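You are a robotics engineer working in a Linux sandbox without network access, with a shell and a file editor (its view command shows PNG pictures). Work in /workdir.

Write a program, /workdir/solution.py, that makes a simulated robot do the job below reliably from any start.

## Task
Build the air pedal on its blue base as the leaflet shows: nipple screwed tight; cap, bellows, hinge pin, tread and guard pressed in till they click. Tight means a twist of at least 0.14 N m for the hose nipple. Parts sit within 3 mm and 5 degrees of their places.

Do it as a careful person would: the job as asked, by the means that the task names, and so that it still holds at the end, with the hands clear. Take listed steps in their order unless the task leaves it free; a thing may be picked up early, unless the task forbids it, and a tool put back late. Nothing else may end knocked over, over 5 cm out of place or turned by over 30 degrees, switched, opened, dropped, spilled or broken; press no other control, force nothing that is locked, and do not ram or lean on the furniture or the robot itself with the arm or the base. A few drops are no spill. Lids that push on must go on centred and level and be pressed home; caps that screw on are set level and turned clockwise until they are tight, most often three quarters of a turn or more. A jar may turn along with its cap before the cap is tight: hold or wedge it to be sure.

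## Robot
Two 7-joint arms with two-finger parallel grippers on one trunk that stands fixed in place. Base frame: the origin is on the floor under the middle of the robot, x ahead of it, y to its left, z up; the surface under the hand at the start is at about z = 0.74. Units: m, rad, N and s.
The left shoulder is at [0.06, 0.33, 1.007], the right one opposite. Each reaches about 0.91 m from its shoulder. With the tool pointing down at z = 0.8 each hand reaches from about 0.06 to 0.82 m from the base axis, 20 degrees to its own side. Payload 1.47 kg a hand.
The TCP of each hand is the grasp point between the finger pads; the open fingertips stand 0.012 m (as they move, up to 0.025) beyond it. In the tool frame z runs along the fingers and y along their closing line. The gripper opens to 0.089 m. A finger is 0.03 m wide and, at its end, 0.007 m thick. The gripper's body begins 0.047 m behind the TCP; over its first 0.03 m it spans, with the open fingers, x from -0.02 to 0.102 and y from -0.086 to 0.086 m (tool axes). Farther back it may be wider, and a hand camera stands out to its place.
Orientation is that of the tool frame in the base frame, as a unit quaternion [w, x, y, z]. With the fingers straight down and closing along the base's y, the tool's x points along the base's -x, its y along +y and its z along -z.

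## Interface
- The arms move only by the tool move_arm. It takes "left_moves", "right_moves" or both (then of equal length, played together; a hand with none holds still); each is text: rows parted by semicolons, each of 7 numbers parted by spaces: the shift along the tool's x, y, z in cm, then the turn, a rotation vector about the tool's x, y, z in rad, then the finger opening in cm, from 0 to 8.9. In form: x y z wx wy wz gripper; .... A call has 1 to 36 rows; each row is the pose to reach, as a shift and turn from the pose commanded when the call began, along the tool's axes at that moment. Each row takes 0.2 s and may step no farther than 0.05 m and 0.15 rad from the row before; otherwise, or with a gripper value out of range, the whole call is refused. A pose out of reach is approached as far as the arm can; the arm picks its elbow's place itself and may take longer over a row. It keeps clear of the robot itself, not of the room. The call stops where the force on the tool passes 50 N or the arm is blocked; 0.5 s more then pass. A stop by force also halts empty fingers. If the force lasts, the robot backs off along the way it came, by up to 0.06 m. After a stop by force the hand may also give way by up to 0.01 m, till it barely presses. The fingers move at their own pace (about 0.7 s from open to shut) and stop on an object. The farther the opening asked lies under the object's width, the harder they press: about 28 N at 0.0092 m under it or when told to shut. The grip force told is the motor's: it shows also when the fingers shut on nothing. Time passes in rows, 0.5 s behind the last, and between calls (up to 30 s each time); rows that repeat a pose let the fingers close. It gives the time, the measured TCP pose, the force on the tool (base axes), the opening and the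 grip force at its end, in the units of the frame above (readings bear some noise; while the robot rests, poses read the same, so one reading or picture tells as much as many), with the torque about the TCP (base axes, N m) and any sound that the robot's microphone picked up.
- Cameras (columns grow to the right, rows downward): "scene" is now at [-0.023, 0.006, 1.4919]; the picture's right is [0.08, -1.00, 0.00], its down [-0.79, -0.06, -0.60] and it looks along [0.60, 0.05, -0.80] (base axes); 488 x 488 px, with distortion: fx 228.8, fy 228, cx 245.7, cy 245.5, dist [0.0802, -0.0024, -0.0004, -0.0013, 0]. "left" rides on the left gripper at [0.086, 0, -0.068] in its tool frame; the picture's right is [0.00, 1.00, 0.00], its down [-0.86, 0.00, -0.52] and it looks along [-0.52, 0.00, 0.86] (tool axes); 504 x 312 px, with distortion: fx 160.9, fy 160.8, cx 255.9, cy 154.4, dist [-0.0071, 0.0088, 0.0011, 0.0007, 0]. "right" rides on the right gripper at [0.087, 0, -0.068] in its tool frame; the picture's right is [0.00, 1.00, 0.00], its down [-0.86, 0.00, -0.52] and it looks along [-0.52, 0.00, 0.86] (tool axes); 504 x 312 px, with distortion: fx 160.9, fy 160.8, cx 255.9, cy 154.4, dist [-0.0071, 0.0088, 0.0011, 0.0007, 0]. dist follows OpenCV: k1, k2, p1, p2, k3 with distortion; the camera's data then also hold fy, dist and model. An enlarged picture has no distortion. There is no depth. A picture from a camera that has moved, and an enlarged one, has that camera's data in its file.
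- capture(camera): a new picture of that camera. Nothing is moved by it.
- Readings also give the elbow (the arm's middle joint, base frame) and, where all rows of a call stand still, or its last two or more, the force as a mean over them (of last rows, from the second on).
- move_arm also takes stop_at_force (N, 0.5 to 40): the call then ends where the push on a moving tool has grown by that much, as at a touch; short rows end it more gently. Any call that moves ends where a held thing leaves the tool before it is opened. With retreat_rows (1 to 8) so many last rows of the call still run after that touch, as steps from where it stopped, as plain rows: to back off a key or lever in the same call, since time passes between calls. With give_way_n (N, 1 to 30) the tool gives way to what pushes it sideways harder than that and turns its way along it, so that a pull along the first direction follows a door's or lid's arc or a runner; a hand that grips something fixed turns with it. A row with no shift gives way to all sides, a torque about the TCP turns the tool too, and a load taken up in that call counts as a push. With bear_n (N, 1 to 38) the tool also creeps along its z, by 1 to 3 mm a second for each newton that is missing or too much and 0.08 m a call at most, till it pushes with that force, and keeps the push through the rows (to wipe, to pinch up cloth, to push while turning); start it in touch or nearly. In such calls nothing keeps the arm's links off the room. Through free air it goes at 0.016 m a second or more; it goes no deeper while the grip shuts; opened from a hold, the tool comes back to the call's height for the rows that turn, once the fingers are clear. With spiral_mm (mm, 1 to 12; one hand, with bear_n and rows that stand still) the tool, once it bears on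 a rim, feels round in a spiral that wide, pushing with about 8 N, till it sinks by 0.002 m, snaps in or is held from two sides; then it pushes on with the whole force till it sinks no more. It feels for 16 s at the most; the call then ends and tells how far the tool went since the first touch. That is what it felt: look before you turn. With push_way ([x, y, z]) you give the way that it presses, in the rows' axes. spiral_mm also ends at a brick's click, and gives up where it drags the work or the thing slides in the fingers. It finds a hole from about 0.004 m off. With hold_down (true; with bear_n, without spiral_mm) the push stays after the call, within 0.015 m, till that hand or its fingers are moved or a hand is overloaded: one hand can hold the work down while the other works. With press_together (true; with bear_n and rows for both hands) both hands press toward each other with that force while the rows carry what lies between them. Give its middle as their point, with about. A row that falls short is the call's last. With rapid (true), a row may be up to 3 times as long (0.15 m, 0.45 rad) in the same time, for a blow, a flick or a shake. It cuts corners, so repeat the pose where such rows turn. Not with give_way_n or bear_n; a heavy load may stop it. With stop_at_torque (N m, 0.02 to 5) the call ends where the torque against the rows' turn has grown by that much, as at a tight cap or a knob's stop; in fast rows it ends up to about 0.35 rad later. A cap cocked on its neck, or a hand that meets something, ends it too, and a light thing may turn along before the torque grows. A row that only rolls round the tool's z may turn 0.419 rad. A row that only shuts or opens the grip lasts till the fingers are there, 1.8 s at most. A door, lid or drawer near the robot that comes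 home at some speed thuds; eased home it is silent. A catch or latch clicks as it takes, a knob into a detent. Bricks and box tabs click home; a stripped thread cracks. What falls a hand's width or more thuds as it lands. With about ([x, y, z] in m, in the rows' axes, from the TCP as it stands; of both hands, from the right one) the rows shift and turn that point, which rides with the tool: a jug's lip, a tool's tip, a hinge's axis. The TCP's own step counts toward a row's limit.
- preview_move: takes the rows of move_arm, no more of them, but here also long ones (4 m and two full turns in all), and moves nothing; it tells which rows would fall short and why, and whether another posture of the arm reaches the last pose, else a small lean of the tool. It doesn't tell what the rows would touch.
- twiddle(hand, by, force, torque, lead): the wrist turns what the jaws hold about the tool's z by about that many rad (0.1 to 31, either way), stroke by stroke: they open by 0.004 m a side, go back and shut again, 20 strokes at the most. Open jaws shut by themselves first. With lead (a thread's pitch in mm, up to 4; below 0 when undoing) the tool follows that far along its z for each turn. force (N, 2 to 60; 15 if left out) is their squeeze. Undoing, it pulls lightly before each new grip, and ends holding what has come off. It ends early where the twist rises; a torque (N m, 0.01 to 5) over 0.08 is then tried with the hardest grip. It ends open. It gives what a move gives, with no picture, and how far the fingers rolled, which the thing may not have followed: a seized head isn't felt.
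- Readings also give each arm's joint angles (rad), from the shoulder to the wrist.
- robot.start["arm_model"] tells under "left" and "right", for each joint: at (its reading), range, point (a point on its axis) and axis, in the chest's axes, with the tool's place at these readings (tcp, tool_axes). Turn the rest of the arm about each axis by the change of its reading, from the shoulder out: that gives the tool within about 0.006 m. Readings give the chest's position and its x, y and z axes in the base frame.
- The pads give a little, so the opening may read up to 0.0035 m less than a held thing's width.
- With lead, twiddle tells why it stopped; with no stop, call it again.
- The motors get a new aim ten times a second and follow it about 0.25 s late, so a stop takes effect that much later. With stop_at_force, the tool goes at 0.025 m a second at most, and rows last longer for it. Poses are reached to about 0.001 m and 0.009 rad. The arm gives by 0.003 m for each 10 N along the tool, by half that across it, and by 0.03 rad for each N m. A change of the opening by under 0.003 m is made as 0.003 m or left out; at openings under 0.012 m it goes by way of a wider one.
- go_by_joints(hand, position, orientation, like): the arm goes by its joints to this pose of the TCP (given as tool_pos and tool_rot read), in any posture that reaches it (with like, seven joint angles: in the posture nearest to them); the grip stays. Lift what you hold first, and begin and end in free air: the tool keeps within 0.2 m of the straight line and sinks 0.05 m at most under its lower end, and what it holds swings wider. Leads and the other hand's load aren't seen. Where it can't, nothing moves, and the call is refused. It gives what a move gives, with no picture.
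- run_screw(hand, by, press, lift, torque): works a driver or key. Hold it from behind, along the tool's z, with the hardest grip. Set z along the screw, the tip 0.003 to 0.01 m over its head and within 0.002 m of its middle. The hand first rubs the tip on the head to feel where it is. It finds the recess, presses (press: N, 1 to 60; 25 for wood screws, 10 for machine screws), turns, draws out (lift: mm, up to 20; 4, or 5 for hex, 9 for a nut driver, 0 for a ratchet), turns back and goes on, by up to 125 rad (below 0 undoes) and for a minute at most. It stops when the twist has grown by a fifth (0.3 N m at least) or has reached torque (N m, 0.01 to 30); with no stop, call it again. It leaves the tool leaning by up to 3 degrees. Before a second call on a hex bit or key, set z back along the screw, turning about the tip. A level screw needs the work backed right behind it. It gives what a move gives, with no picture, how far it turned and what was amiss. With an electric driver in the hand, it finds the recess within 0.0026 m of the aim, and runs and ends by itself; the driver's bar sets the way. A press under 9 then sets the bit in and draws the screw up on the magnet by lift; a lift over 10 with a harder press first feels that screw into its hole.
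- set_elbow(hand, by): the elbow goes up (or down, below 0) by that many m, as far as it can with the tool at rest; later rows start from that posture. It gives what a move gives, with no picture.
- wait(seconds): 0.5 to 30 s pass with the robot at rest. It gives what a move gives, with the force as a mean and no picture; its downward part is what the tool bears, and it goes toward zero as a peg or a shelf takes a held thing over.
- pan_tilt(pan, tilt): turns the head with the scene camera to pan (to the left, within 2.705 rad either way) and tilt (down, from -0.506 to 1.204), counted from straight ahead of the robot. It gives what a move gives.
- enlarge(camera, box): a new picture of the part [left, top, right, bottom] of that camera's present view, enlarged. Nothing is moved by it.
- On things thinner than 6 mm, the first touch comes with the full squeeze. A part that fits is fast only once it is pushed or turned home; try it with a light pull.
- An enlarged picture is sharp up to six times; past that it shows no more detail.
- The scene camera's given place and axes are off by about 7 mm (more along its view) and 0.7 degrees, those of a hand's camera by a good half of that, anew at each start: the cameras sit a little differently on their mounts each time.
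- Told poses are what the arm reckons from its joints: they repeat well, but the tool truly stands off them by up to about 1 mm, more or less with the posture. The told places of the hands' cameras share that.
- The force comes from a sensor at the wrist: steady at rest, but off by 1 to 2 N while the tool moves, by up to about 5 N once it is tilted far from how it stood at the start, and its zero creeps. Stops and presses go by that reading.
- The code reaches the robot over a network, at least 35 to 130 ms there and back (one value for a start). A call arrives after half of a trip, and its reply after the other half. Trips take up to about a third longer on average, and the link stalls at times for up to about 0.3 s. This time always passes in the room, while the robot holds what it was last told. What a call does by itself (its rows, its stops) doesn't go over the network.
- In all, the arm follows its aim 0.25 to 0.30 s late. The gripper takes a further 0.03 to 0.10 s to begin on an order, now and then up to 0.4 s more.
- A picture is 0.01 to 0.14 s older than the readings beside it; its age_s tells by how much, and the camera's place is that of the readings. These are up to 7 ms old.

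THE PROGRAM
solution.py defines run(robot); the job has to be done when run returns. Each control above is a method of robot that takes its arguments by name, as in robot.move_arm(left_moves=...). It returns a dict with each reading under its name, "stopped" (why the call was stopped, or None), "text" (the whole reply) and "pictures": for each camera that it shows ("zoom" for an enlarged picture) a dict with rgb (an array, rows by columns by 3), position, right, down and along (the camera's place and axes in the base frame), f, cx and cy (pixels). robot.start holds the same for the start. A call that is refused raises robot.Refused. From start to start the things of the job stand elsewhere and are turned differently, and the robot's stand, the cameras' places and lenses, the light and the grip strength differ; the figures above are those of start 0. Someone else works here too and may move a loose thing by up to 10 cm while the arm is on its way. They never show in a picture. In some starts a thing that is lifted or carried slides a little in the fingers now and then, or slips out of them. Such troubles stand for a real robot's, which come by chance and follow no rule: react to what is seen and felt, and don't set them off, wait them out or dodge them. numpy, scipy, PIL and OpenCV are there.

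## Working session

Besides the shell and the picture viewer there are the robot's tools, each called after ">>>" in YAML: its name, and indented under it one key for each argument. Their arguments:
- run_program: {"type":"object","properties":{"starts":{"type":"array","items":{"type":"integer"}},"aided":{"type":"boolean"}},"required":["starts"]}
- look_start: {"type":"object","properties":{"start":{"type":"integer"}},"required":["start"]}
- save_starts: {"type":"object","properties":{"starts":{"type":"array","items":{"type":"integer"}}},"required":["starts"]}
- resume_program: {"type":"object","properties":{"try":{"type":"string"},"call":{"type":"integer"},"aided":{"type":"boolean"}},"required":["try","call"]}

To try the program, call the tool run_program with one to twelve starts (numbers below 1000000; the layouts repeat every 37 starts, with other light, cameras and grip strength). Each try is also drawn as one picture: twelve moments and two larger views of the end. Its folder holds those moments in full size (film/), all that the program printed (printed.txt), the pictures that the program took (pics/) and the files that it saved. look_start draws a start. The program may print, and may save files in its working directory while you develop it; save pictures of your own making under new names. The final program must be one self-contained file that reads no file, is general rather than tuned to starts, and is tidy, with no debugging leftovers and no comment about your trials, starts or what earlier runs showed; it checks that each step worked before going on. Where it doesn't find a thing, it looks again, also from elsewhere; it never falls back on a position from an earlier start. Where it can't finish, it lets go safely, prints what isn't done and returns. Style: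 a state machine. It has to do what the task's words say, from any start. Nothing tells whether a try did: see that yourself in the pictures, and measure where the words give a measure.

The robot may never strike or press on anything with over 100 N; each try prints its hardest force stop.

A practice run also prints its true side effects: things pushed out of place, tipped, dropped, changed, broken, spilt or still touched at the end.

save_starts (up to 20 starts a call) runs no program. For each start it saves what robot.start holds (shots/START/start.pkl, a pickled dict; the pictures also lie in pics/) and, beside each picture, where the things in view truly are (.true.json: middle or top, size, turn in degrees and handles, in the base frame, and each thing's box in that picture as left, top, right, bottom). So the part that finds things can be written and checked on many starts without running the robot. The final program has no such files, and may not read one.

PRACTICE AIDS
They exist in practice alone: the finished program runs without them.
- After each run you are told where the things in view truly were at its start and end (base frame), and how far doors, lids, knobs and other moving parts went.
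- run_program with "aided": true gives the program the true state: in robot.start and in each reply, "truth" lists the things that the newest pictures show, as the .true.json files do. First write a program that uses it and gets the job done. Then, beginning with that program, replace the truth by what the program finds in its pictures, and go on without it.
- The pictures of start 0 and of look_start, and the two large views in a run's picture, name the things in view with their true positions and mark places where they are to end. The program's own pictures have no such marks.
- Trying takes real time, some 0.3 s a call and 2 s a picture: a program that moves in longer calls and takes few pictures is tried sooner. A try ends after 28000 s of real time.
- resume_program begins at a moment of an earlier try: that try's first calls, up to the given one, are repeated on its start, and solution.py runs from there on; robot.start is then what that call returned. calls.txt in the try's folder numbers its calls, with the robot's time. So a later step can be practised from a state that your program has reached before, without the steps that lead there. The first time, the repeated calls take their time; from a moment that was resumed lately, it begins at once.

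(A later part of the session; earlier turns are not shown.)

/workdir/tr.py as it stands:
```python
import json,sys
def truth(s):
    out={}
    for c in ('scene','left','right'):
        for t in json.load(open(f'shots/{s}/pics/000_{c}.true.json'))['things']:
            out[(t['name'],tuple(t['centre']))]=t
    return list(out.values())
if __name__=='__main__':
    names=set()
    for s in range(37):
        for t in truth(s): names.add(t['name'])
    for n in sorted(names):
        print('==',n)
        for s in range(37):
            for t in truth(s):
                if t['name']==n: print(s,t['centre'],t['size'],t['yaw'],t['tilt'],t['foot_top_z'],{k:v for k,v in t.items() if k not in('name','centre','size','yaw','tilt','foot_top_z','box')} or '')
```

```bash
cd /workdir; cat src/g_survey.py; cat dev/z_debug.py dev/st.py dev/sv.py dev/ed.py
```

```text
# ----------------------------------------------------------------------------
# Keeping track of the bench
# ----------------------------------------------------------------------------

LOOSE = ('board', 'rest', 'guard', 'treadle', 'tread', 'bellows', 'pin', 'nipple', 'cap', 'spring', 'spring')
LIKELY, SURE = 0.58, 0.85

# How far a pose may be off, in shift and in turn: flat on a top, leaning on something, between the pads, fitted.
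FLAT = (0.004, 0.004, 0.0008, 0.006, 0.006, 0.1)
PROPPED = (0.006, 0.006, 0.005, 0.15, 0.15, 0.1)
IN_HAND = (0.0006, 0.001, 0.0006, 0.006, 0.012, 0.006)
SEATED = (0.002, 0.002, 0.002, 0.05, 0.05, 0.05)
HINGED = (0.0005, 0.0012, 0.0007, 0.005, 0.01, 0.01)

# Further ways in which a part may lie after a fall.
TUMBLES = {
    'nipple': [rot_y(rad(tilt)) @ on_side(0)[:3, :3] for tilt in (-42, 31.5)],
    'pin': [rot_y(rad(-3.3)) @ on_side(0)[:3, :3]],
    'guard': [rot_x(np.pi / 2), rot_x(np.pi)],
    'treadle': [rot_x(np.pi / 2), rot_x(-np.pi / 2)],
}


def resting(kind, rests, step=15):
    """A thing in each of the rests with its middle over the origin, at headings a step (degrees) apart."""
    shape, poses = SHAPES[kind], []
    for rest in rests:
        centred = shifted(rest, -np.r_[carry(rest, shape.middle)[:2], carry(rest, shape.corners)[:, 2].min()])
        upright = abs(rest[2, 2]) > 0.9
        span = 360
        if kind in ('tread', 'rest', 'spring') or kind == 'guard' and upright:
            span = 180
        if kind in ROUND and upright:
            span = step
        poses += [frame(R=rot_z(yaw)) @ centred for yaw in rad(np.arange(0, span, step))]
    return poses


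def headroom(kind, pose, others):
    """The distance from a part to the nearest thing that it could lean on; below 0 if they overlap."""
    shape, gaps = SHAPES[kind], [0.02]
    for other in others if kind in SEAT_OF else ():
        if np.linalg.norm(other.middle - carry(pose, shape.middle)) < other.shape.radius + shape.radius:
            across = inv(other.pose) @ pose
            gaps += [other.shape.gap(carry(across, shape.rim), 0.02).min(),
                     shape.gap(carry(inv(across), other.shape.rim), 0.02).min()]
    return min(gaps)


def settled(view, kind, pose, others, give=0.0003):
    """A pose moved along the line of sight till it lies on the table or on what is under it."""
    sight = view.eye - carry(pose, SHAPES[kind].middle)
    lowest = carry(pose, SHAPES[kind].corners)[:, 2].min() - TABLE
    steps = [shifted(pose, sight / sight[2] * (rise - lowest)) for rise in np.arange(0, 0.05, 0.001)]
    return next((step for step in steps if headroom(kind, step, others) > -give), steps[0])


def lies_flat(kind, pose):
    """Whether a pose is one in which a thing rests on a level top."""
    rests = [rest[:3, :3] for rest in RESTS[kind]] + TUMBLES.get(kind, [])
    if kind in ROUND:
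        return any(abs(np.arccos(np.clip(pose[2, 2], -1, 1)) - np.arccos(R[2, 2])) < 0.025 for R in rests)
    return any(angle(pose[2, :3], R[2]) < 0.025 for R in rests)


def leeway(kind, pose):
    return FLAT if lies_flat(kind, pose) else PROPPED


def match(search, guesses, reach, others, expected=None):
    """The best fit near any of the guesses. Its score counts paint and edges; an unexpected rest scores less."""
    view, kind = search.view, search.kind
    slope = (RESTS[kind][0] if expected is None else expected)[2, 2]
    span = max(0.002, 0.1 * SHAPES[kind].radius)

    def judged(pose, spread, doubt):
        fit = refine([view], kind, pose, spread, others, span)
        doubt += 0.07 * (abs(fit.pose[2, 2] - slope) > 0.3)
        return Fit((fit.score + search.slide(fit.pose, 0)[0]) / 2 - doubt, fit.pose)
    slid = sorted((search.slide(guess, reach) for guess in guesses), key=lambda found: -found[0])
    slid = slid[:3] + [found for found in slid[3:] if abs(found[1][2, 2] - slope) < 0.3][:1]
    starts = [pose for score, pose in slid if score > max(0.2, 0.8 * slid[0][0])]
    fits = [Fit(0.0, None)]
    for pose in starts:
        low = settled(view, kind, pose, others, 0.003)
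        if low[2, 3] > settled(view, kind, pose, ())[2, 3] + 0.002:
            low = settled(view, kind, pose, others)
        fits.append(judged(low, leeway(kind, low), 0))
    flat = best_of(fits)
    if flat.score and kind in SEAT_OF and (flat.score < SURE or headroom(kind, flat.pose, others) < 0.002):
        middle = carry(flat.pose, SHAPES[kind].middle)
        for lean in [0 * X] + [0.3 * rot_z(a) @ X for a in rad(np.arange(0, 360, 60))]:
            fit = judged(settled(view, kind, turned(flat.pose, lean, middle), others), PROPPED, 0.08)
            fits.append(judged(settled(view, kind, fit.pose, others, 0.001), np.multiply(PROPPED, 0.3), 0.08))
    return best_of(fits)


def best_of(fits):
    return max(fits, key=lambda fit: fit.score)


def hunt(view, kind, bench, others, count=4):
    """Fits for a kind of thing anywhere in a view, the best first."""
    poses, fits = resting(kind, RESTS[kind]), []
    level = TABLE + carry(poses[0], SHAPES[kind].middle)[2]
    centre = view.on_level((view.width / 2, view.height / 2), level)
    reach = SHAPES[kind].radius * (1.1 if kind in ('pin', 'guard') else 0.6)
    for spot in Search(view, kind, centre, others).spots(level, bench.within)[:count]:
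        search = Search(view, kind, spot, others)
        fits.append(Fit(*max((search.slide(shifted(pose, (*spot[:2], TABLE)), reach) for pose in poses),
                             key=lambda found: found[0])))
    return sorted((fit for fit in fits if fit.score > 0.2), key=lambda fit: -fit.score)


def seek(view, kind, pose, reach, others, known=True):
    """The best fit, however the thing may rest, within reach of where it was seen or guessed to be."""
    middle = carry(pose, SHAPES[kind].middle)
    search = Search(view, kind, middle, others)

    def around(rests):
        guesses = resting(kind, rests)
        spots = [view.on_level(view.project(middle), TABLE + carry(guess, SHAPES[kind].middle)[2]) for guess in guesses]
        return [shifted(guess, (*spot[:2], TABLE)) for guess, spot in zip(guesses, spots)]
    expected = pose if known else None
    fit = match(search, [pose] + around(RESTS[kind]), reach, others, expected)
    if kind in TUMBLES and (fit.score < SURE or kind == 'pin'):
        fit = best_of([fit, match(search, around([frame(R=R) for R in TUMBLES[kind]]), reach, others, expected)])
    return fit


def find(camera, view, kind, bench):
    """Looks closely at the likely places in a view for a thing that is not known yet."""
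    fit = Fit(0.0, None)
    for rough in hunt(view, kind, bench, bench.things):
        close = camera.look(carry(rough.pose, SHAPES[kind].corners), 0.025)
        fit = best_of([fit, seek(close, kind, rough.pose, 0.012 + 0.2 * SHAPES[kind].radius, bench.things, False)])
        if fit.score > 0.75:
            break
    if fit.score < (0.35 if kind == 'rest' else LIKELY):
        return None
    bench.things.append(Thing(kind, fit.pose))
    return bench.things[-1]


def levelled(pose):
    return frame((*pose[:2, 3], TABLE), rot_z(heading(pose[:3, 0])))


def fix_base(view, bench, reach=0.03):
    """Brings the base's pose, and with it all that is fitted, into line with a view."""
    base, others = bench.base, bench.besides(bench.base)
    level = levelled(base.pose)
    fit = refine([view], 'base', level, FLAT, others, 0.007)
    if fit.score < 0.55:
        search = Search(view, 'base', base.middle)
        for yaw in (0, 0.12, -0.12):
            start = search.slide(turned(level, yaw * UP, base.middle), reach)[1]
            bench.move_base(start)
            fit = max(fit, refine([view], 'base', start, FLAT, others, 0.007), key=lambda f: f.score)
    bench.move_base(fit.pose if fit.score > 0.45 else level)
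    if fit.score <= 0.45:
        raise Setback('the base is not where it was')


def fix_load(view, arm, bench):
    """Trims the hold of a hand by how its load shows in a view, so that the camera's own error drops out."""
    thing, axes = arm.load, arm.pose[:3, :3]
    pads = carry(arm.pose, (0, 0, tip_length(arm.opening) - 0.008))
    taken = arm.pose @ inv(arm.first_hold)
    fit = refine([view], thing.kind, taken, IN_HAND, bench.besides(thing), 0.003, axes, pads)
    thing.pose = like(thing.kind, fit.pose, taken) if fit.score > 0.55 else taken
    arm.hold = inv(thing.pose) @ arm.pose


class Survey:
    """Finds the things with the scene camera, and notices when they have been moved."""

    def __init__(self, camera, bench):
        self.camera, self.bench = camera, bench

    def wide(self):
        return self.camera.look([(x, y, TABLE) for x in (0.33, 1.0) for y in self.bench.sides], 0)

    def landmarks(self):
        """Starts afresh with the base and the leaflet behind it."""
        bench = self.bench
        bench.things = []
        view = self.wide()
        bench.base = find(self.camera, view, 'base', bench)
        if not bench.base:
            raise Setback('the base is not in sight')
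        bench.move_base(levelled(bench.base.pose))
        bench.fence(bench.base)
        guesses = [frame(bench.base.pose[:3, 3] + (0.17, -0.03, 0), rot_z(yaw)) for yaw in rad([-4, 0, 4])]
        leaflet = match(Search(view, 'leaflet', guesses[0][:3, 3]), guesses, 0.16, ())
        if leaflet.score > 0:
            bench.things.append(Thing('leaflet', leaflet.pose))

    def glimpse(self, view, thing):
        return Fit(*Search(view, thing.kind, thing.middle).slide(thing.pose, 0.012))

    def unmoved(self, view, thing):
        if not thing.glimpse:
            return False
        now, then = self.glimpse(view, thing), thing.glimpse
        return now.score > 0.75 * then.score and apart(now.pose, then.pose)[0] < 0.004

    def follow_base(self):
        bench = self.bench
        try:
            fix_base(self.camera.look(bench.base.corners, 0.03), bench)
        except Setback:
            fix_base(self.camera.look(bench.base.corners, 0.12), bench, 0.13)
            fix_base(self.camera.look(bench.base.corners, 0.03), bench)

    def update(self, held):
        """Forgets the loose things that have moved, and looks for all that are missing."""
        bench = self.bench
        self.follow_base()
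        view = self.wide()
        loose = [t for t in bench.all(*LOOSE) if not t.fitted and t not in held]
        bench.things = bench.besides(*[t for t in loose if not self.unmoved(view, t)])
        for k, kind in enumerate(LOOSE):
            if len(bench.all(kind)) < LOOSE[:k + 1].count(kind):
                thing = find(self.camera, view, kind, bench)
                if thing:
                    thing.glimpse = self.glimpse(view, thing)


# ---- development only ----
import pickle as _pickle, time as _time, os as _os
np.set_printoptions(precision=4, suppress=True, linewidth=200)
_log = open('log.txt', 'w'); _n = [0]; _T0 = _time.time(); _truth = []; _calls = [0]
def L(*a):
    _log.write(' '.join(str(x) for x in a) + '\n'); _log.flush()
def _mm(v): return '[' + ' '.join('%.1f' % x for x in np.asarray(v) * 1000) + ']'
def _f(v, n=1): return '[' + ' '.join('%.*f' % (n, x) for x in v) + ']'
def _desc(T): return 'tilt %d yaw %d cam%s' % (np.degrees(angle(T[:3, 2], -UP)), np.degrees(heading(-T[:3, 0])), '^' if T[2, 0] > 0.01 else 'v')
def _diff(kind, a, b):
    m = SHAPES[kind].middle
    if kind in SEAT_OF: a = like(kind, a, b)
    return _mm(carry(a, m) - carry(b, m)) + _f(np.degrees(rotvec(a[:3, :3] @ b[:3, :3].T)))
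def _extra(text): return ' | '.join(l for l in text.split('\n') if l and not l.startswith(('t:', 'left_', 'right_', 'chest', 'head', 'left joints', 'right joints')))[:200]
_order = Arm.order
def order(self, control, **k):
    _calls[0] += 1
    try: _order(self, control, **k)
    except Setback as e: L('      refused', e); raise
    rows = k.get(self.side + '_moves')
    L('      %s %s %s p%s F%s M%s o%.1f %s %s' % (self.text[:10].split('\n')[0], self.side[0], 'J' if 'like' in k else 'r%d' % (rows.count(';') + 1), _mm(self.pose[:3, 3]), _f(self.force), _f(self.torque, 2), self.opening * 1000, 'STOP' if self.stopped else '', _extra(self.text)))
Arm.order = order
_push = Arm.push
def push(self, way, depth, limit, *a, **k):
    p = self.pose[:3, 3]; f = _push(self, way, depth, limit, *a, **k); d = self.pose[:3, 3] - p
    L('   push depth %.1f limit %d -> went %.1f side %s force %.1f clicks %d' % (depth * 1000, limit, d @ way * 1000, _mm(d - way * (d @ way)), f, self.clicks)); return f
Arm.push = push
_views = []
_look = Camera.look
def look(self, *a, **k):
    v = _look(self, *a, **k); v.n = len(_views); v.cam = self.name; v.drawn = []; _views.append(v)
    if len(_views) > 6: _flush(_views[-7]); _views[-7] = None
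    return v
Camera.look = look
_os.makedirs('v', exist_ok=True)
def _flush(v):
    if v is None: return
    _pickle.dump(dict(jpg=cv2.imencode('.png', v.rgb)[1], told=v.told, pose=v.pose, f=v.f, centre=v.centre, hand=v.hand, cam=v.cam, drawn=v.drawn), open('v/%03d.pkl' % v.n, 'wb'))
def _draw(v, tag, kind, pose, others=()):
    if pose is not None: v.drawn.append((tag, kind, pose.copy(), [(t.kind, t.pose.copy()) for t in others]))
_scores = []
_refine = refine
def refine(views, kind, pose, *a, **k):
    f = _refine(views, kind, pose, *a, **k); _scores.append(f.score)
    import sys as _s
    who = _s._getframe(1).f_code.co_name
    if who in ('take_state', 'confirm_state', 'align'):
        L('   refine v%d %s %s %.2f %s' % (views[-1].n, who, kind, f.score, _diff(kind, f.pose, pose))); _draw(views[-1], who, kind, f.pose, a[1])
    return f
_seek = seek
def seek(view, kind, pose, reach, others):
    f = _seek(view, kind, pose, reach, others)
    L('   seek v%d %s %s %.2f %s' % (view.n, view.cam, kind, f.score, '' if f.pose is None else 'at ' + _mm(carry(f.pose, SHAPES[kind].middle)) + ' moved ' + _diff(kind, f.pose, pose))); _draw(view, 'seek', kind, f.pose, others); return f
_fix_base = fix_base
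def fix_base(view, bench, *a):
    p = bench.base.pose; del _scores[:]
    try: _fix_base(view, bench, *a)
    finally:
        L('   base v%d %s %s at %s %.1f moved %s' % (view.n, view.cam, _f(_scores, 2), _mm(bench.base.pose[:3, 3]), np.degrees(heading(bench.base.pose[:3, 0])), _diff('base', bench.base.pose, p))); _draw(view, 'base', 'base', bench.base.pose, bench.besides(bench.base))
fix_base = fix_base
_fix_load = fix_load
def fix_load(view, arm, bench):
    p = arm.pose @ inv(arm.hold); del _scores[:]; t = arm.load
    try: _fix_load(view, arm, bench)
    finally:
        L('   load v%d %s %.2f/%.2f in tool %s' % (view.n, t.kind, _scores[0], max(_scores), _diff(t.kind, inv(arm.pose) @ t.pose, inv(arm.pose) @ p))); _draw(view, 'load', t.kind, t.pose, bench.besides(t))
_calibrate = calibrate
def calibrate(views, base, *a):
    m, f = _calibrate(views, base, *a); L('   calibrate %s %.2f mount %s%s base %s' % (views[0].cam, f.score, _mm(m[:3]), _f(np.degrees(m[3:]), 2), _mm(f.pose[:3, 3])))
    for v in views: _draw(v, 'cal', 'base', f.pose)
    return m, f
_choose = Job.choose
def choose(self):
    t, p = _choose(self); L('   plan %s %s cost %.2f w %.0f skew %.0f %s %s' % (t.kind, p.arm.side, p.cost, p.width * 1000, np.degrees(p.skew), _desc(p.tool), '' if p.stopover is None else 'stopover ' + _mm(p.stopover[:3, 3]))); return t, p
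Job.choose = choose
_short = Job.short_of_seat
def short(self):
    s = _short(self); L('   short %.1f off %s' % (s, _diff(self.part.kind, self.part.pose, self.seat(s)))); return s
Job.short_of_seat = short
_twist = Arm.twist
def twist(self, c):
    t = _twist(self, c); L('     twist %.3f' % t); return t
Arm.twist = twist
def _wrap(name):
    f = getattr(Job, name)
    def g(self):
        L('%s step %d %s  [calls %d views %d real %.0fs] %s' % (name[:-6].upper(), self.done, STEPS[self.done].kind if self.done < len(STEPS) else '', _calls[0], len(_views), _time.time() - _T0, self.arm.side[0] + ' ' + _desc(self.arm.pose)))
        _pickle.dump(dict(things=[(t.kind, t.pose, t.fitted) for t in self.bench.things]), open('v/state%03d_%s.pkl' % (len(_views), name), 'wb'))
        try: return f(self)
        except Setback as e: L('!! SETBACK', e); raise
    setattr(Job, name, g)
for _name in [n for n in dir(Job) if n.endswith('_state')]: _wrap(_name)
def run(robot):
    _pickle.dump({k: v for k, v in robot.start.items() if k != 'pictures'}, open('start.pkl', 'wb'))
    try: Job(robot).run()
    finally:
        for v in _views: _flush(v)
# st.py: load a bench snapshot of a run
import sys
_a=sys.argv[1:]; sys.argv=sys.argv[:1]
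exec(open('/workdir/dev/ov.py').read())
args=_a
def state(run,which='take',index=-1):
    d=rundir(run); f=sorted(glob.glob(d+'/v/state*%s*.pkl'%which))[index]
    r=Fake(0); r.start=pickle.load(open(d+'/start.pkl','rb'))
    arms=Arm(r,'left'),Arm(r,'right'); b=Bench()
    for kind,pose,fitted in pickle.load(open(f,'rb'))['things']:
        t=Thing(kind,pose); t.fitted=fitted; b.things.append(t)
    b.base=b.all('base')[0]; b.fence(b.base); return b,arms
def desc(T): return 'tilt %d yaw %d cam%s' % (np.degrees(angle(T[:3, 2], -UP)), np.degrees(heading(-T[:3, 0])), '^' if T[2, 0] > 0.01 else 'v')
def topview(b,extra=(),title='',sc=700):
    im=np.full((int(0.85*sc),int(1.1*sc),3),235,np.uint8)
    P=lambda p:np.int32(np.stack([(0.55-p[...,1])*sc,(1.08-p[...,0])*sc],-1))
    for (shape,pose),col in [(o,(200,200,200)) for o in b.surroundings]+[((t.shape,t.pose),{'blue':(180,90,30),'yellow':(0,190,230),'red':(0,0,220),'black':(40,40,40),'green':(0,150,0),'pale':(170,170,170),'brown':(60,90,140)}[PAINT_OF[t.kind]]) for t in sorted(b.things,key=lambda t:t.corners[:,2].max())]:
        for s in shape.solids:
            h=cv2.convexHull(P(carry(pose,s.corners))); cv2.fillConvexPoly(im,h,col); cv2.polylines(im,[h],1,(90,90,90),1)
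    for balls in extra:
        for x,y,z,r in balls: cv2.circle(im,tuple(P(np.array([x,y])).tolist()),max(1,int(r*sc)),(255,0,255),1)
    cv2.putText(im,title,(5,15),0,0.5,(0,0,255),1); return im
exec(open('/workdir/dev/ld.py').read())
D=dataset(); M=pickle.load(open('dev/mounts.pkl','rb')); ims=[]
class FakeCam(Camera):
    def __init__(s,d,mount):
        s.tiles=[View(l['data']) for l in d['log'][:3]]; w=dict(d['log'][0]['data']); w.update(f=228.8,cx=245,cy=245); s.whole=View(w); s.arm=None; s.mount=mount; s.name='scene'; s.robot=s; s.w=w
    def enlarge(s,camera,box):
        k=488/(box[2]-box[0]); w=dict(s.w); w.update(f=228.8*k,cx=(245-box[0])*k,cy=(245-box[1])*k); v=View(w)
        g=np.stack(np.meshgrid(np.arange(488),np.arange(488)),-1); P=v.eye+v.rays(g); out=np.zeros((488,488,3),np.uint8)+120
        c=v.eye+v.rays([244,244])
        for t in sorted(s.tiles,key=lambda t:-np.abs(t.project(c)-244).max()):
            p=t.project(P).astype(np.float32); m=t.inside(p); im=cv2.remap(cv2.GaussianBlur(t.rgb,(0,0),max(0.01,0.4*t.f/v.f)),p[...,0],p[...,1],cv2.INTER_LINEAR); out[m]=im[m]
        w['rgb']=out; return {'pictures':{'zoom':w}}
for s in map(int,sys.argv[1:] or D):
    d=D[s]; items=d['items']+[t for l in d['log'] for t in (l['truth'] or [])]; T=true_things(d['items'])+true_things(items)
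    b=Bench(); t0=time.time(); o=''; sv=Survey(FakeCam(d,M[s]['scene']),b); sv.log=[]
    L=[t for t in items if t['name']=='leaflet'][0]; R=rot_z(rad(L['yaw']+90)); LT=frame(np.array([*L['centre'][:2],TABLE])-R@[0.095,0,0],R)
    w=sv.wide()
    for kind in ('base',)+LOOSE:
        n=len(sv.log); p=sv.find(w,kind,b.things); o+=' '+kind[:4]+kind[6:7]+''.join(' %.2f/%.2f'%l[1:] for l in sv.log[n:])
        if p is None: o+=' NONE'; continue
        t=Thing(kind,p); b.things.append(t)
        if kind=='base':
            b.fence(t); f=sv.leaflet(w,t); b.things.append(Thing('leaflet',f.pose if f.score else LT)); o+=' leaf %.2f(%.0f)'%(f.score,apart(b.things[-1].pose,LT)[0]*1000); w=sv.wide()
        c=min([q for q in T if q.kind==kind],key=lambda q:np.linalg.norm(q.middle-t.middle))
        e=np.linalg.norm(c.middle-t.middle)*1000; a=min(np.degrees(apart(c.pose@tw,t.pose)[1]) for tw in (twins(kind) if kind in PARTS else twins('tread')))
        if kind in ROUND: a=np.degrees(angle(c.pose[:3,2],t.pose[:3,2])); a=min(a,180-a) if kind=='spring' else a
        o+=('(%.0fmm %.0f°)'%(e,a) if e>4.5 or a>8 else '')
    print(s,'%.0fs'%(time.time()-t0),o,flush=True)
    ims+=[overlay(w,[(t.shape,t.pose) for t in b.things],2,spacing=2)[150:850]]
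tile(ims[:6],2)
def edit(path,pairs):
    path='/workdir/src/'+path
    s=open(path).read()
    for a,b in pairs:
        assert s.count(a)==1,(path,s.count(a),a)
        s=s.replace(a,b)
    open(path,'w').write(s)
def span(path,a,b,new):
    path='/workdir/src/'+path
    s=open(path).read(); i=s.index(a); j=s.index(b,i) if b else len(s)
    open(path,'w').write(s[:i]+new+s[j:])
```

```bash
cd /workdir; cat src/h_job.py
```

```text
# ----------------------------------------------------------------------------
# The job, as a state machine
# ----------------------------------------------------------------------------

State = enum.Enum('State', 'ORIENT SURVEY SEARCH TAKE PUT_DOWN SEAT FASTEN CONFIRM RECOVER FINISH GIVE_UP END')

SETBACKS_PER_STEP = 10
TIGHT, TIGHT_ENOUGH = 0.23, 0.18
FIRM_PUSH = 36
TIP_OPENING = {'cap': 0.0, 'pin': 0.0}
# A part has gone in if it stops within so many mm of where it should hang.
ROOM = {'nipple': 2.5, 'cap': 4, 'bellows': 3.5, 'spring': 5, 'treadle': 5, 'pin': 4, 'tread': 3, 'guard': 5}
# Where to try, one after another, across the way (mm).
PROBES = ((0, 0), (0, 1.6), (0, -1.6), (1.6, 0), (-1.6, 0))


class Job:
    """Each state is a method that returns the next state, or raises Setback."""

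    def __init__(self, robot):
        self.robot, self.bench = robot, Bench()
        self.arms = self.left, self.right = Arm(robot, 'left'), Arm(robot, 'right')
        self.eyes = {arm: Camera(robot, arm.side, robot.start['pictures'][arm.side], arm) for arm in self.arms}
        self.survey = None
        self.done = 0
        self.begin_step()

    def begin_step(self):
        self.part, self.arm, self.stopover = None, self.left, None
        self.setbacks = self.seatings = self.fastenings = self.moves = 0
        self.fastened = False
        self.clicks = self.left.clicks + self.right.clicks

    def run(self):
        state = State.ORIENT
        while state is not State.END:
            try:
                state = getattr(self, state.name.lower() + '_state')()
            except Setback as setback:
                print('%s: %s' % (state.name, setback))
                self.setbacks += 1
                state = State.RECOVER if self.setbacks <= SETBACKS_PER_STEP else State.GIVE_UP

    # What the step at hand asks for

    @property
    def step(self):
        return STEPS[self.done]

    @property
    def way(self):
        return rot_z(heading(self.bench.base.pose[:3, 0])) @ self.step.way

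    @property
    def rise(self):
        return -self.way * (self.step.clear + (5 if self.step.kind == 'pin' else 35)) * MM

    def seat(self, short=0.0):
        """Where the part goes, or that pose some mm short of it. The tread goes where the treadle's holes are."""
        ground = self.bench.base.pose
        if self.step.kind == 'tread':
            ground = self.bench.all('treadle')[0].pose @ inv(SEAT_OF['treadle'])
        return shifted(ground @ self.step.seat, -self.way * short * MM)

    def short_of_seat(self):
        """How far (mm) the part still has to go."""
        return (like(self.part.kind, self.seat(), self.part.pose) - self.part.pose)[:3, 3] @ self.way / MM

    def clicked(self):
        return self.left.clicks + self.right.clicks > self.clicks

    def loose_parts(self):
        return [thing for thing in self.bench.all(self.step.kind) if not thing.fitted]

    # Small skills

    def bring(self, arm, pose, opening=None):
        """Takes one arm to a pose and lets it come to rest; the other one keeps out of the way."""
        self.bench.park(self.right if arm is self.left else self.left)
        self.arm = arm
        self.bench.travel(arm, pose)
        arm.play([arm.aim] * 2, opening)

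    def look(self, *points, margin=0.02):
        return self.eyes[self.arm].look(np.vstack(points), margin)

    def check_load(self):
        if not self.arm.holding():
            raise Setback('the %s has slipped out' % self.part.kind)

    def let_go(self):
        arm = self.arm
        wide = spread_for(arm.opening)
        arm.load = None
        arm.grip(wide)
        arm.line(backed(arm.aim, HOVER), pace=0.015, dwell=2)

    def brace(self):
        """Stands the left fingers behind the far lug, one on each side of where the pin comes out."""
        bench, way = self.bench, self.way
        point = carry(bench.base.pose, np.array([HINGE[0], 37, HINGE[1] - 4]) * MM)
        arm, pose = bench.tips_at([self.left], bench.base, point, -way, 0.013)
        arm.grip(0.013)
        bench.travel(arm, shifted(pose, 0.04 * UP + 0.02 * way))
        if not (arm.line(shifted(pose, 0.006 * way), pace=0.005, stop_at_force=6) and arm.line(pose, pace=0.003, dwell=1)):
            raise Setback('something is in the way behind the lug')
        return arm

    def unbrace(self):
        self.left.line(shifted(self.left.pose, 0.012 * self.way), pace=0.01)
        self.bench.park(self.left)

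    def press(self):
        """Presses the part along its way with the fingertips till it clicks."""
        bench, part, way = self.bench, self.part, self.way
        braced, opening = part.kind == 'pin', TIP_OPENING.get(part.kind, 0.013)
        arms = [self.right] if braced else sorted(self.arms, key=lambda arm: arm is not self.arm)

        def spot():
            return carry(self.seat(self.step.hang + 4), (0, 0, part.shape.corners[:, 2].max()))
        arm, pose = bench.tips_at(arms, part, spot(), way, opening)
        planned = spot()
        arm.grip(opening)
        self.bring(arm, shifted(pose, 0.025 * UP - 0.01 * way))
        fix_base(self.look(part.corners, margin=0.055), bench)
        if not arm.steer(shifted(pose, spot() - planned), pace=0.005, dwell=1, stop_at_force=6):
            raise Setback('the %s stands higher than it should' % part.kind)
        backstop = self.brace() if braced else None
        start = arm.aim
        arm.push(way, 0.03, FIRM_PUSH, 0.0025, backstop)
        self.relax(arm, backstop)
        arm.line(shifted(start, 0.025 * UP - 0.01 * way), pace=0.015, dwell=2)
        return self.clicked()

    def relax(self, arm, backstop):
        """Ends a push; against a backstop both hands give up their share of it by turns."""
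        if backstop:
            arm.line(between(arm.aim, arm.pose, 0.5), pace=0.01)
            backstop.ease()
        arm.ease()
        if backstop:
            self.unbrace()

    def screw(self):
        """Turns the part clockwise, stroke by stroke, till the wrist reads that it is tight."""
        bench, part = self.bench, self.part
        arm, first, sweep = bench.stroke(sorted(self.arms, key=lambda arm: arm is not self.arm), part, self.seat())
        hold = inv(self.seat()) @ first
        arm.grip(KNURL_OPEN)
        self.bring(arm, backed(first, 0.05))
        fix_base(self.look(part.corners, margin=0.055), bench)
        centre, first = self.seat()[:3, 3], self.seat() @ hold
        shut = KNURL.width * MM - SQUEEZE[part.kind]

        def at(turn):
            return shifted(turned(first, -turn * UP, centre), -0.0003 * turn * UP)

        def regrip():
            turn = -rotvec(arm.aim[:3, :3] @ first[:3, :3].T)[2]
            back = [at(t) for t in np.linspace(turn, 0, int(abs(turn) / 0.4) + 2)]
            arm.play([arm.aim] + back + [first] * 2, [KNURL_OPEN] * (len(back) + 2) + [shut], rapid=True)
            if abs(arm.opening - KNURL.width * MM) > 0.003:
                raise Setback('the fingers have missed the knurl')

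        def tighten():
            regrip()
            slack = arm.twist(centre)
            for turn in rad(np.arange(3, 46, 3)):
                arm.play([at(turn)] * 2)
                if arm.twist(centre) - slack > TIGHT:
                    break
            loaded = arm.twist(centre)
            arm.play([arm.aim] * 3, KNURL_OPEN)
            return loaded - arm.twist(centre)

        if not arm.steer(first, pace=0.005, dwell=1, stop_at_force=6):
            raise Setback('the fingers cannot get round the knurl')
        first, tight = arm.aim, False
        for turns in np.arange(0, 7, sweep / (2 * np.pi)):
            regrip()
            brisk = bool(turns < 2.5 and self.fastenings == 1)
            rows = [at(t) for t in np.linspace(0, sweep, int(sweep / (0.3 if brisk else 0.13)) + 2)[1:]]
            tight = not arm.play(rows, stop_at_torque=0.12, rapid=brisk) and tighten() > TIGHT_ENOUGH
            if tight:
                break
        arm.grip(KNURL_OPEN)
        arm.line(backed(arm.aim, 0.05), pace=0.015, dwell=2)
        return tight

    # The states

    def orient_state(self):
        """Finds the base, and learns from it how each camera sits on its mount."""
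        bench = self.bench
        self.survey = None
        for arm in self.arms:
            bench.park(arm)
        self.robot.pan_tilt(pan=(0, 0.15, -0.15)[self.setbacks % 3], tilt=0.85)
        survey = Survey(Camera(self.robot, 'scene', self.robot.capture(camera='scene')['pictures']['scene']), bench)
        survey.landmarks()
        for arm, side in zip(self.arms, SIDES):
            views = []
            for yaw in (20, 110, 200):
                self.bring(arm, bench.outlook(arm, bench.base.middle, side * rad([yaw, yaw + 15])))
                views.append(self.look(bench.base.corners))
            self.eyes[arm].mount, fit = calibrate(views, bench.base.pose, 0.55)
            if fit.score < 0.5:
                raise Setback('the views of the base do not agree')
            bench.move_base(fit.pose)
            bench.park(arm)
        survey.camera.mount, fit = calibrate([survey.camera.look(bench.base.corners, 0.04)], bench.base.pose, 1, True)
        if fit.score < 0.5:
            raise Setback('the scene camera does not agree with the hands')
        survey.landmarks()
        self.survey, self.setbacks = survey, 0
        return State.SURVEY

    def survey_state(self):
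        """Looks over the bench, and decides how to go on."""
        for arm in self.arms:
            self.bench.park(arm)
        if self.done == len(STEPS):
            return State.FINISH
        self.survey.update([self.arm.load])
        if self.arm.load:
            return State.PUT_DOWN if self.stopover is not None or self.seatings >= 3 else State.SEAT
        if self.part and self.part.fitted:
            return State.CONFIRM
        return State.TAKE if self.loose_parts() else State.SEARCH

    def search_state(self):
        """Looks for the part from above with the hands' cameras."""
        bench = self.bench
        for (arm, side), x, y in itertools.product(zip(self.arms, SIDES), (0.72, 0.48), (0.08, 0.28)):
            spot = np.array([x, bench.base.pose[1, 3] + side * y, TABLE])
            try:
                self.bring(arm, bench.outlook(arm, spot, side * rad([20, 65, 110, 155]), 0.3), WIDEST)
            except Setback:
                continue
            if find(self.eyes[arm], self.look(spot, margin=0.17), self.step.kind, bench):
                return State.TAKE
        raise Setback('the %s is nowhere in sight' % self.step.kind)

    def choose(self):
        """The loose part that is easiest to fit, and the plan for it."""
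        placing = [self.right] if self.step.kind == 'pin' else self.arms
        found, trouble = [], Setback('the %s is gone' % self.step.kind)
        for thing in self.loose_parts():
            try:
                found.append((thing, self.bench.plan(self.arms, thing, self.seat(self.step.hang), self.rise, placing)))
            except Setback as setback:
                trouble = setback
        if not found:
            raise trouble
        return min(found, key=lambda pair: pair[1].cost)

    def take_state(self):
        """Hovers over the part, measures it twice on the way down, grips and lifts it."""
        bench = self.bench
        self.moves += 1
        if self.moves > 14:
            return State.GIVE_UP
        part, plan = self.choose()
        self.part, arm, others = part, plan.arm, bench.besides(part)
        offset, planned = inv(part.pose) @ plan.tool, part.pose
        part.glimpse = None
        arm.grip(spread_for(plan.width, plan.skew))
        self.bring(arm, backed(plan.tool, HOVER))

        views = [self.look(part.corners, margin=0.025)]
        fit = seek(views[0], part.kind, part.pose, 0.02, others)
        if fit.score < SURE[part.kind]:
            raise Setback('the %s is not where it was' % part.kind)
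        part.pose = like(part.kind, fit.pose, planned)
        if apart(part.pose, planned)[1] > 0.6 or not bench.allows(arm, part, part.pose @ offset, plan):
            return State.TAKE
        if not arm.line(backed(part.pose @ offset, 0.03), pace=0.01, dwell=2, stop_at_force=6):
            raise Setback('something is in the way to the ' + part.kind)
        views.append(self.look(part.corners, margin=0.01))
        spread = leeway(part.kind, part.pose, others)
        if refine(views[1:], part.kind, part.pose, spread, others, 0.002).score < 0.6 * SURE[part.kind]:
            raise Setback('the %s has been moved' % part.kind)
        part.pose = like(part.kind, refine(views, part.kind, part.pose, spread, others, 0.002).pose, planned)

        tool = part.pose @ offset
        arm.steer(backed(tool, 0.026))
        if not arm.steer(tool, pace=0.003, dwell=1, stop_at_force=5):
            if apart(arm.pose, tool)[0] > 0.004:
                arm.line(backed(arm.aim, 0.04), pace=0.015)
                raise Setback('the fingers met something short of the ' + part.kind)
            arm.line(shifted(arm.aim, 0.0015 * UP))
        arm.grip(max(0.0, plan.width - SQUEEZE[part.kind]))
        if not arm.holding() or not -0.0075 < arm.opening - plan.width < 0.003:
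            self.let_go()
            raise Setback('the fingers have missed the ' + part.kind)
        arm.load, arm.hold = part, plan.hold @ inv(tool) @ arm.pose
        self.stopover, self.seatings = plan.stopover, 0
        arm.line(shifted(arm.aim, LIFT * UP), pace=0.015, dwell=1)
        self.check_load()
        return State.SEAT if plan.stopover is None else State.PUT_DOWN

    def put_down_state(self):
        """Lays the part down in the open, to take it with another hold."""
        bench, arm, part = self.bench, self.arm, self.part
        place = None if self.stopover is None else bench.drop_off(arm, [self.stopover], LIFT * UP)
        if place is None:
            place = bench.drop_off(arm, bench.free_places(part), LIFT * UP)
        if place is None:
            raise Setback('there is no place to put down the ' + part.kind)
        self.bring(arm, shifted(place, LIFT * UP) @ arm.hold)
        self.check_load()
        with contextlib.suppress(Setback):
            fix_load(self.look(part.corners, margin=0.012), arm, bench)
        arm.line(shifted(place, 0.005 * UP) @ arm.hold, pace=0.005, dwell=1, stop_at_force=5)
        arm.push(-UP, 0.015, 2.5)
        arm.ease()
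        self.let_go()
        part.pose, self.stopover = place, None
        return State.TAKE

    def align(self, place):
        """Measures the base and the held part in one picture, and returns the seat as it is found."""
        bench, part = self.bench, self.part
        self.check_load()
        view = self.look(part.corners, carry(place, part.shape.corners), margin=0.055)
        fix_load(view, self.arm, bench)
        fix_base(view, bench)
        if part.kind == 'tread':
            treadle = bench.all('treadle')[0]
            fit = refine([view], 'treadle', bench.base.pose @ SEAT_OF['treadle'], HINGED, bench.besides(treadle), 0.003)
            treadle.pose = fit.pose
        return like(part.kind, self.seat(), place)

    def seat_state(self):
        """Carries the part over its seat, lines it up by eye, and feels it in."""
        bench, arm, part, step = self.bench, self.arm, self.part, self.step
        self.seatings += 1
        place = bench.drop_off(arm, [self.seat(step.hang)], self.rise)
        if place is None:
            return State.PUT_DOWN
        self.bring(arm, shifted(place, self.rise + 0.04 * UP * (part.kind == 'pin')) @ arm.hold)
        place = self.align(place)
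        if bench.drop_off(arm, [self.seat(step.hang)], self.rise) is None:
            return State.PUT_DOWN
        for _ in range(3):
            mouth = shifted(place, -self.way * (step.clear + 5) * MM)
            if not arm.steer(mouth @ arm.hold, pace=0.008, dwell=2, stop_at_force=6):
                raise Setback('something is in the way of the ' + part.kind)
            place = self.align(place)
            mouth = shifted(place, -self.way * (step.clear + 5) * MM)
            if np.linalg.norm(carry(mouth, part.shape.corners) - part.corners, axis=1).max() < 0.002:
                break

        way = self.way
        backstop = self.brace() if part.kind == 'pin' else None
        across = np.cross(way, bench.base.pose[:3, 0]), bench.base.pose[:3, 0]
        for a, b in PROBES:
            arm.steer(shifted(mouth, (a * across[0] + b * across[1]) * MM) @ arm.hold, dwell=1)
            arm.push(way, (step.clear + 6) * MM, 8 if backstop else 4, np.clip(step.clear / 8, 1.5, 3) * MM)
            self.check_load()
            entered = self.clicked() or self.short_of_seat() < step.hang + ROOM[part.kind]
            if entered:
                break
            arm.ease()
            arm.line(shifted(arm.aim, -way * (step.clear + 5 - self.short_of_seat()) * MM), pace=0.006)
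        if entered and backstop and not self.clicked():
            arm.push(way, 0.02, FIRM_PUSH - 8, 0.002, backstop)
        self.relax(arm, backstop)
        if not entered:
            raise Setback('the %s does not go in' % part.kind)
        self.let_go()
        part.fitted, self.fastenings = True, 0
        return State.CONFIRM

    def confirm_state(self):
        """Sees whether the part sits where it should, and whether the step is done."""
        bench, part, step = self.bench, self.part, self.step
        self.fastened = self.fastened or not step.fasten or step.fasten == 'press' and self.clicked()
        if np.linalg.norm(self.arm.pose[:3, 3] - part.middle) > 0.2:
            side = 1 if self.arm is self.left else -1
            self.bring(self.arm, bench.outlook(self.arm, part.middle, side * rad([65, 110, 20]), 0.2), WIDEST)
        view = self.look(part.corners, margin=0.05)
        fix_base(view, bench)
        place = like(part.kind, self.seat(0 if self.fastened else step.hang), part.pose)
        fit = refine([view], part.kind, place, SEATED, bench.besides(part), 0.003)
        off = np.linalg.norm(carry(fit.pose, part.shape.middle) - carry(place, part.shape.middle))
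        sits = fit.score > 0.3 and off < 0.003 and apart(like(part.kind, fit.pose, place), place)[1] < rad(6)
        if not (sits or step.fasten == 'press' and self.fastened) or not self.fastened and self.fastenings >= 2:
            part.fitted, self.fastened = False, False
            raise Setback('the %s does not sit in its place' % part.kind)
        part.pose = place
        if not self.fastened:
            return State.FASTEN
        print('fitted: the', part.kind)
        self.done += 1
        self.begin_step()
        return State.SURVEY

    def fasten_state(self):
        self.fastenings += 1
        self.fastened = self.screw() if self.step.fasten == 'screw' else self.press()
        return State.CONFIRM

    def recover_state(self):
        """Takes stock of what the hands hold, and gets them clear."""
        for arm in self.arms:
            arm.play([arm.aim])
            if arm.load and not arm.holding():
                self.bench.things.remove(arm.load)
                arm.load = self.part = self.stopover = None
            if not arm.load and arm.holding():
                arm.grip(spread_for(arm.opening))
            self.bench.stand_off(arm)
        return State.SURVEY if self.survey else State.ORIENT

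    def finish_state(self):
        print('The air pedal is built.')
        return State.END

    def give_up_state(self):
        """Lays down what is held, takes the hands away and says what is left to do."""
        for arm in self.arms:
            with contextlib.suppress(Setback):
                if arm.load:
                    self.stopover = None
                    self.put_down_state()
            with contextlib.suppress(Setback):
                if arm.holding():
                    arm.push(-UP, 0.3, 3, 0.005)
                    arm.load = None
                    arm.grip(spread_for(arm.opening))
                self.bench.park(arm)
        print('Not done:', ', '.join(step.kind for step in STEPS[self.done:]) or 'parking the hands')
        return State.END


def run(robot):
    Job(robot).run()
```

```bash
cd /workdir; cat dev/ov.py dev/ld.py dev/planall.py; ls runs | tail -30; ls shots/0 shots/0/pics
```

```text
# ov.py run[_start] cols scale views... -> /tmp/m.png
import sys
args=sys.argv[1:]
exec(open('/workdir/dev/ld.py').read())
def rundir(a):
    r,_,s=a.partition('_'); return sorted(glob.glob('/workdir/runs/%03d_start%s'%(int(r),s or '*')))[0]
def getview(d,n):
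    q=pickle.load(open('%s/v/%03d.pkl'%(d,n),'rb')); T=q['told']
    v=View(dict(rgb=cv2.imdecode(q['jpg'],1),right=T[:3,0],down=T[:3,1],along=T[:3,2],position=T[:3,3],f=q['f'],cx=q['centre'][0],cy=q['centre'][1]))
    v.pose=q['pose']; v.eye=v.pose[:3,3]; v.hand=q['hand']; v.drawn=q['drawn']; v.n=n; v.cam=q['cam']; return v
def drawn(v,sc):
    im=cv2.resize(v.rgb[...,::-1],None,fx=sc,fy=sc,interpolation=cv2.INTER_CUBIC)
    for (tag,kind,pose,others),col in zip(v.drawn,[(255,0,255),(0,255,255),(255,255,0),(0,0,255)]*5):
        o=Outline(v,SHAPES[kind],pose,covers_in(v,[Thing(*t) for t in others]),6/sc)
        for p in (o.pixels+0.5)*sc-0.5: cv2.circle(im,(int(round(p[0]*4)),int(round(p[1]*4))),3,col,-1,cv2.LINE_AA,2)
    if v.hand: im=im[::-1,::-1].copy()
    cv2.putText(im,'v%d %s '%(v.n,v.cam)+' '.join(d[1] for d in v.drawn),(3,12),0,0.45,(0,0,255),1); return im
if __name__=='__main__' and args:
    ims=[]; d=rundir(args[0])
    for a in args[3:]:
        if ':' in a: r,a=a.split(':'); d=rundir(r)
        lo,_,hi=a.partition('-')
        ims+=[drawn(getview(d,n),float(args[2])) for n in range(int(lo),int(hi or lo)+1)]
    tile(ims,int(args[1]))
import sys,json,glob,os,pickle,time
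sys.path.insert(0,'/workdir')
for f in sorted(glob.glob('/workdir/src/[a-y]_*.py')): exec(compile(open(f).read(),f,'exec'))
np.set_printoptions(precision=4,suppress=True,linewidth=170)
class Fake:
    class Refused(Exception): pass
    def __init__(s,n): s.start=pickle.load(open(f'/workdir/shots/{n}/start.pkl','rb'))
exec(open('/workdir/dev/truthpose.py').read())
from tr import truth
_s=open('/workdir/dev/vt.py').read(); exec(_s[_s.index('def load'):])
def dataset(): return {int(f.split('start')[1].split('/')[0]):pickle.load(open(f,'rb')) for f in sorted(glob.glob('/workdir/runs/032_*/data.pkl'))}
if os.path.exists('/tmp/m.png'): os.remove('/tmp/m.png')
def mkview(l,mount=None):
    v=View(l['data'],mount); v.name=l['tag']
    if l['cam']!='scene':
        seat=np.array([[0,-0.8555,-0.5178,0.0868],[1,0,0,0.0003],[0,-0.5178,0.8555,-0.068],[0,0,0,1]])
        w={'nipple':24.4,'cap':14.8,'bellows':44,'spring':16.6,'pin':16,'treadle':58,'tread':48,'guard':3}.get(l['tag'],71)
        v.hand=(v.told@inv(seat),w*MM+0.018)
    return v
def tbase(d):
    items=d['items']+[t for l in d['log'] for t in (l['truth'] or [])]
    b=[t for t in true_things(items) if t.kind=='base']; return b[0].pose
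exec(open('/workdir/dev/ld.py').read())
BASES={11:(0.644,0.05),18:(0.694,0.05),25:(0.644,0.0),30:(0.644,-0.05)}
def world(s):
    it=truth(s); th=true_things(it)
    if not any(t.kind=='base' for t in th): th.append(Thing('base',frame((*BASES[s],TABLE))))
    b=Bench(); b.things=th; base=[t for t in th if t.kind=='base'][0]; b.fence(base)
    L=[t for t in it if t['name']=='leaflet']
    if L: R=rot_z(rad(L[0]['yaw']+90)); th.append(Thing('leaflet',frame(np.array([*L[0]['centre'][:2],TABLE])-R@[0.095,0,0],R)))
    else:
        far=[carry(t.pose,t.shape.corners) for t in th]; far=np.vstack(far); far=far[np.abs(far[:,1]-base.pose[1,3])<0.22]
        th.append(Thing('leaflet',frame((max(base.pose[0,3]+0.175,far[:,0].max()+0.008),base.pose[1,3],TABLE))))
    return b,base
def desc(T):
    return 'tilt %3d yaw %4d cam%s'%(np.degrees(angle(T[:3,2],-UP)),np.degrees(heading(-T[:3,0])),'^' if T[2,0]>0.01 else 'v')
PRESSES=[rot_z(rad(y))@rot_y(rad(l))@DOWNWARD for y in range(0,360,20) for l in (0,15,-15,30,-30)]
if __name__=='__main__':
  for s in map(int,sys.argv[1:]):
    r=Fake(s); arms=[Arm(r,'left'),Arm(r,'right')]; b,base=world(s); out=[]; t0=time.time()
    for st in STEPS:
        kind=st.kind; c=[t for t in b.all(kind) if not t.fitted]
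        if not c: out.append(kind+'?'); continue
        t=c[0]; seat=base.pose@st.seat; rel=shifted(seat,-st.way*(st.hang+1)*MM); rise=-st.way*max(0.04,(st.clear+6)*MM); pl=arms if kind!='pin' else arms[1:]
        try:
            p=b.plan(arms,t,rel,rise,pl)
            o='%s %s%.1f'%(kind[:3]+kind[6:7],p.arm.side[0],p.cost)+('K' if p.skew else '')+('w%d'%(p.width*1000) if kind in('nipple','cap') and p.width*1000 not in (24.4,14.8) and abs(p.width-0.0244)>1e-4 and abs(p.width-0.0148)>1e-4 else '')
            if p.stopover is not None:
                t.pose=p.stopover; p=b.plan(arms,t,rel,rise,pl); o+='>%s%.1f%s'%(p.arm.side[0],p.cost,'!' if p.stopover is not None else '')
        except Setback as e: o=kind+' NONE'
        t.pose=seat; t.fitted=True
        try:
            if st.fasten=='screw': a,ps=b.stroke(arms,t,seat); o+=' s%s%d/%d'%(a.side[0],len(ps)*10-10,np.degrees(angle(ps[0][:3,2],-UP)))
            if st.fasten=='press': a,T=b.tips_at(arms,t,carry(seat,[0,0,t.shape.corners[:,2].max()+0.002]),0.006,PRESSES); o+=' p%d'%np.degrees(angle(T[:3,2],-UP)+0.01) if T[2,2]>-0.99 else ''
            if 0: a,T=b.tips_at(arms[:1],base,carry(base.pose,np.array([-74,37,28])*MM),0.011,[rot_x(rad(-l))@rot_z(rad(y))@DOWNWARD for l in (20,30) for y in (90,-90)]); o+=' b'+desc(T)[5:]
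        except Setback as e: o+=' NOFAST'
        out.append(o)
    print(s,'%.0fs'%(time.time()-t0),'|'.join(out),flush=True)
027_start0
028_start0
029_start0
030_start0
031_start0
032_start3701
032_start3702
032_start3707
032_start3709
032_start3710
032_start3712
032_start3717
032_start3721
032_start3723
032_start3728
032_start3733
032_start3736
033_start0
034_start1
034_start10
034_start12
034_start16
034_start2
034_start21
034_start3
034_start30
034_start33
034_start36
034_start5
034_start8
shots/0:
pics
start.pkl

shots/0/pics:
000_left.json
000_left.png
000_left.true.json
000_right.json
000_right.png
000_right.true.json
000_scene.json
000_scene.png
000_scene.true.json
```

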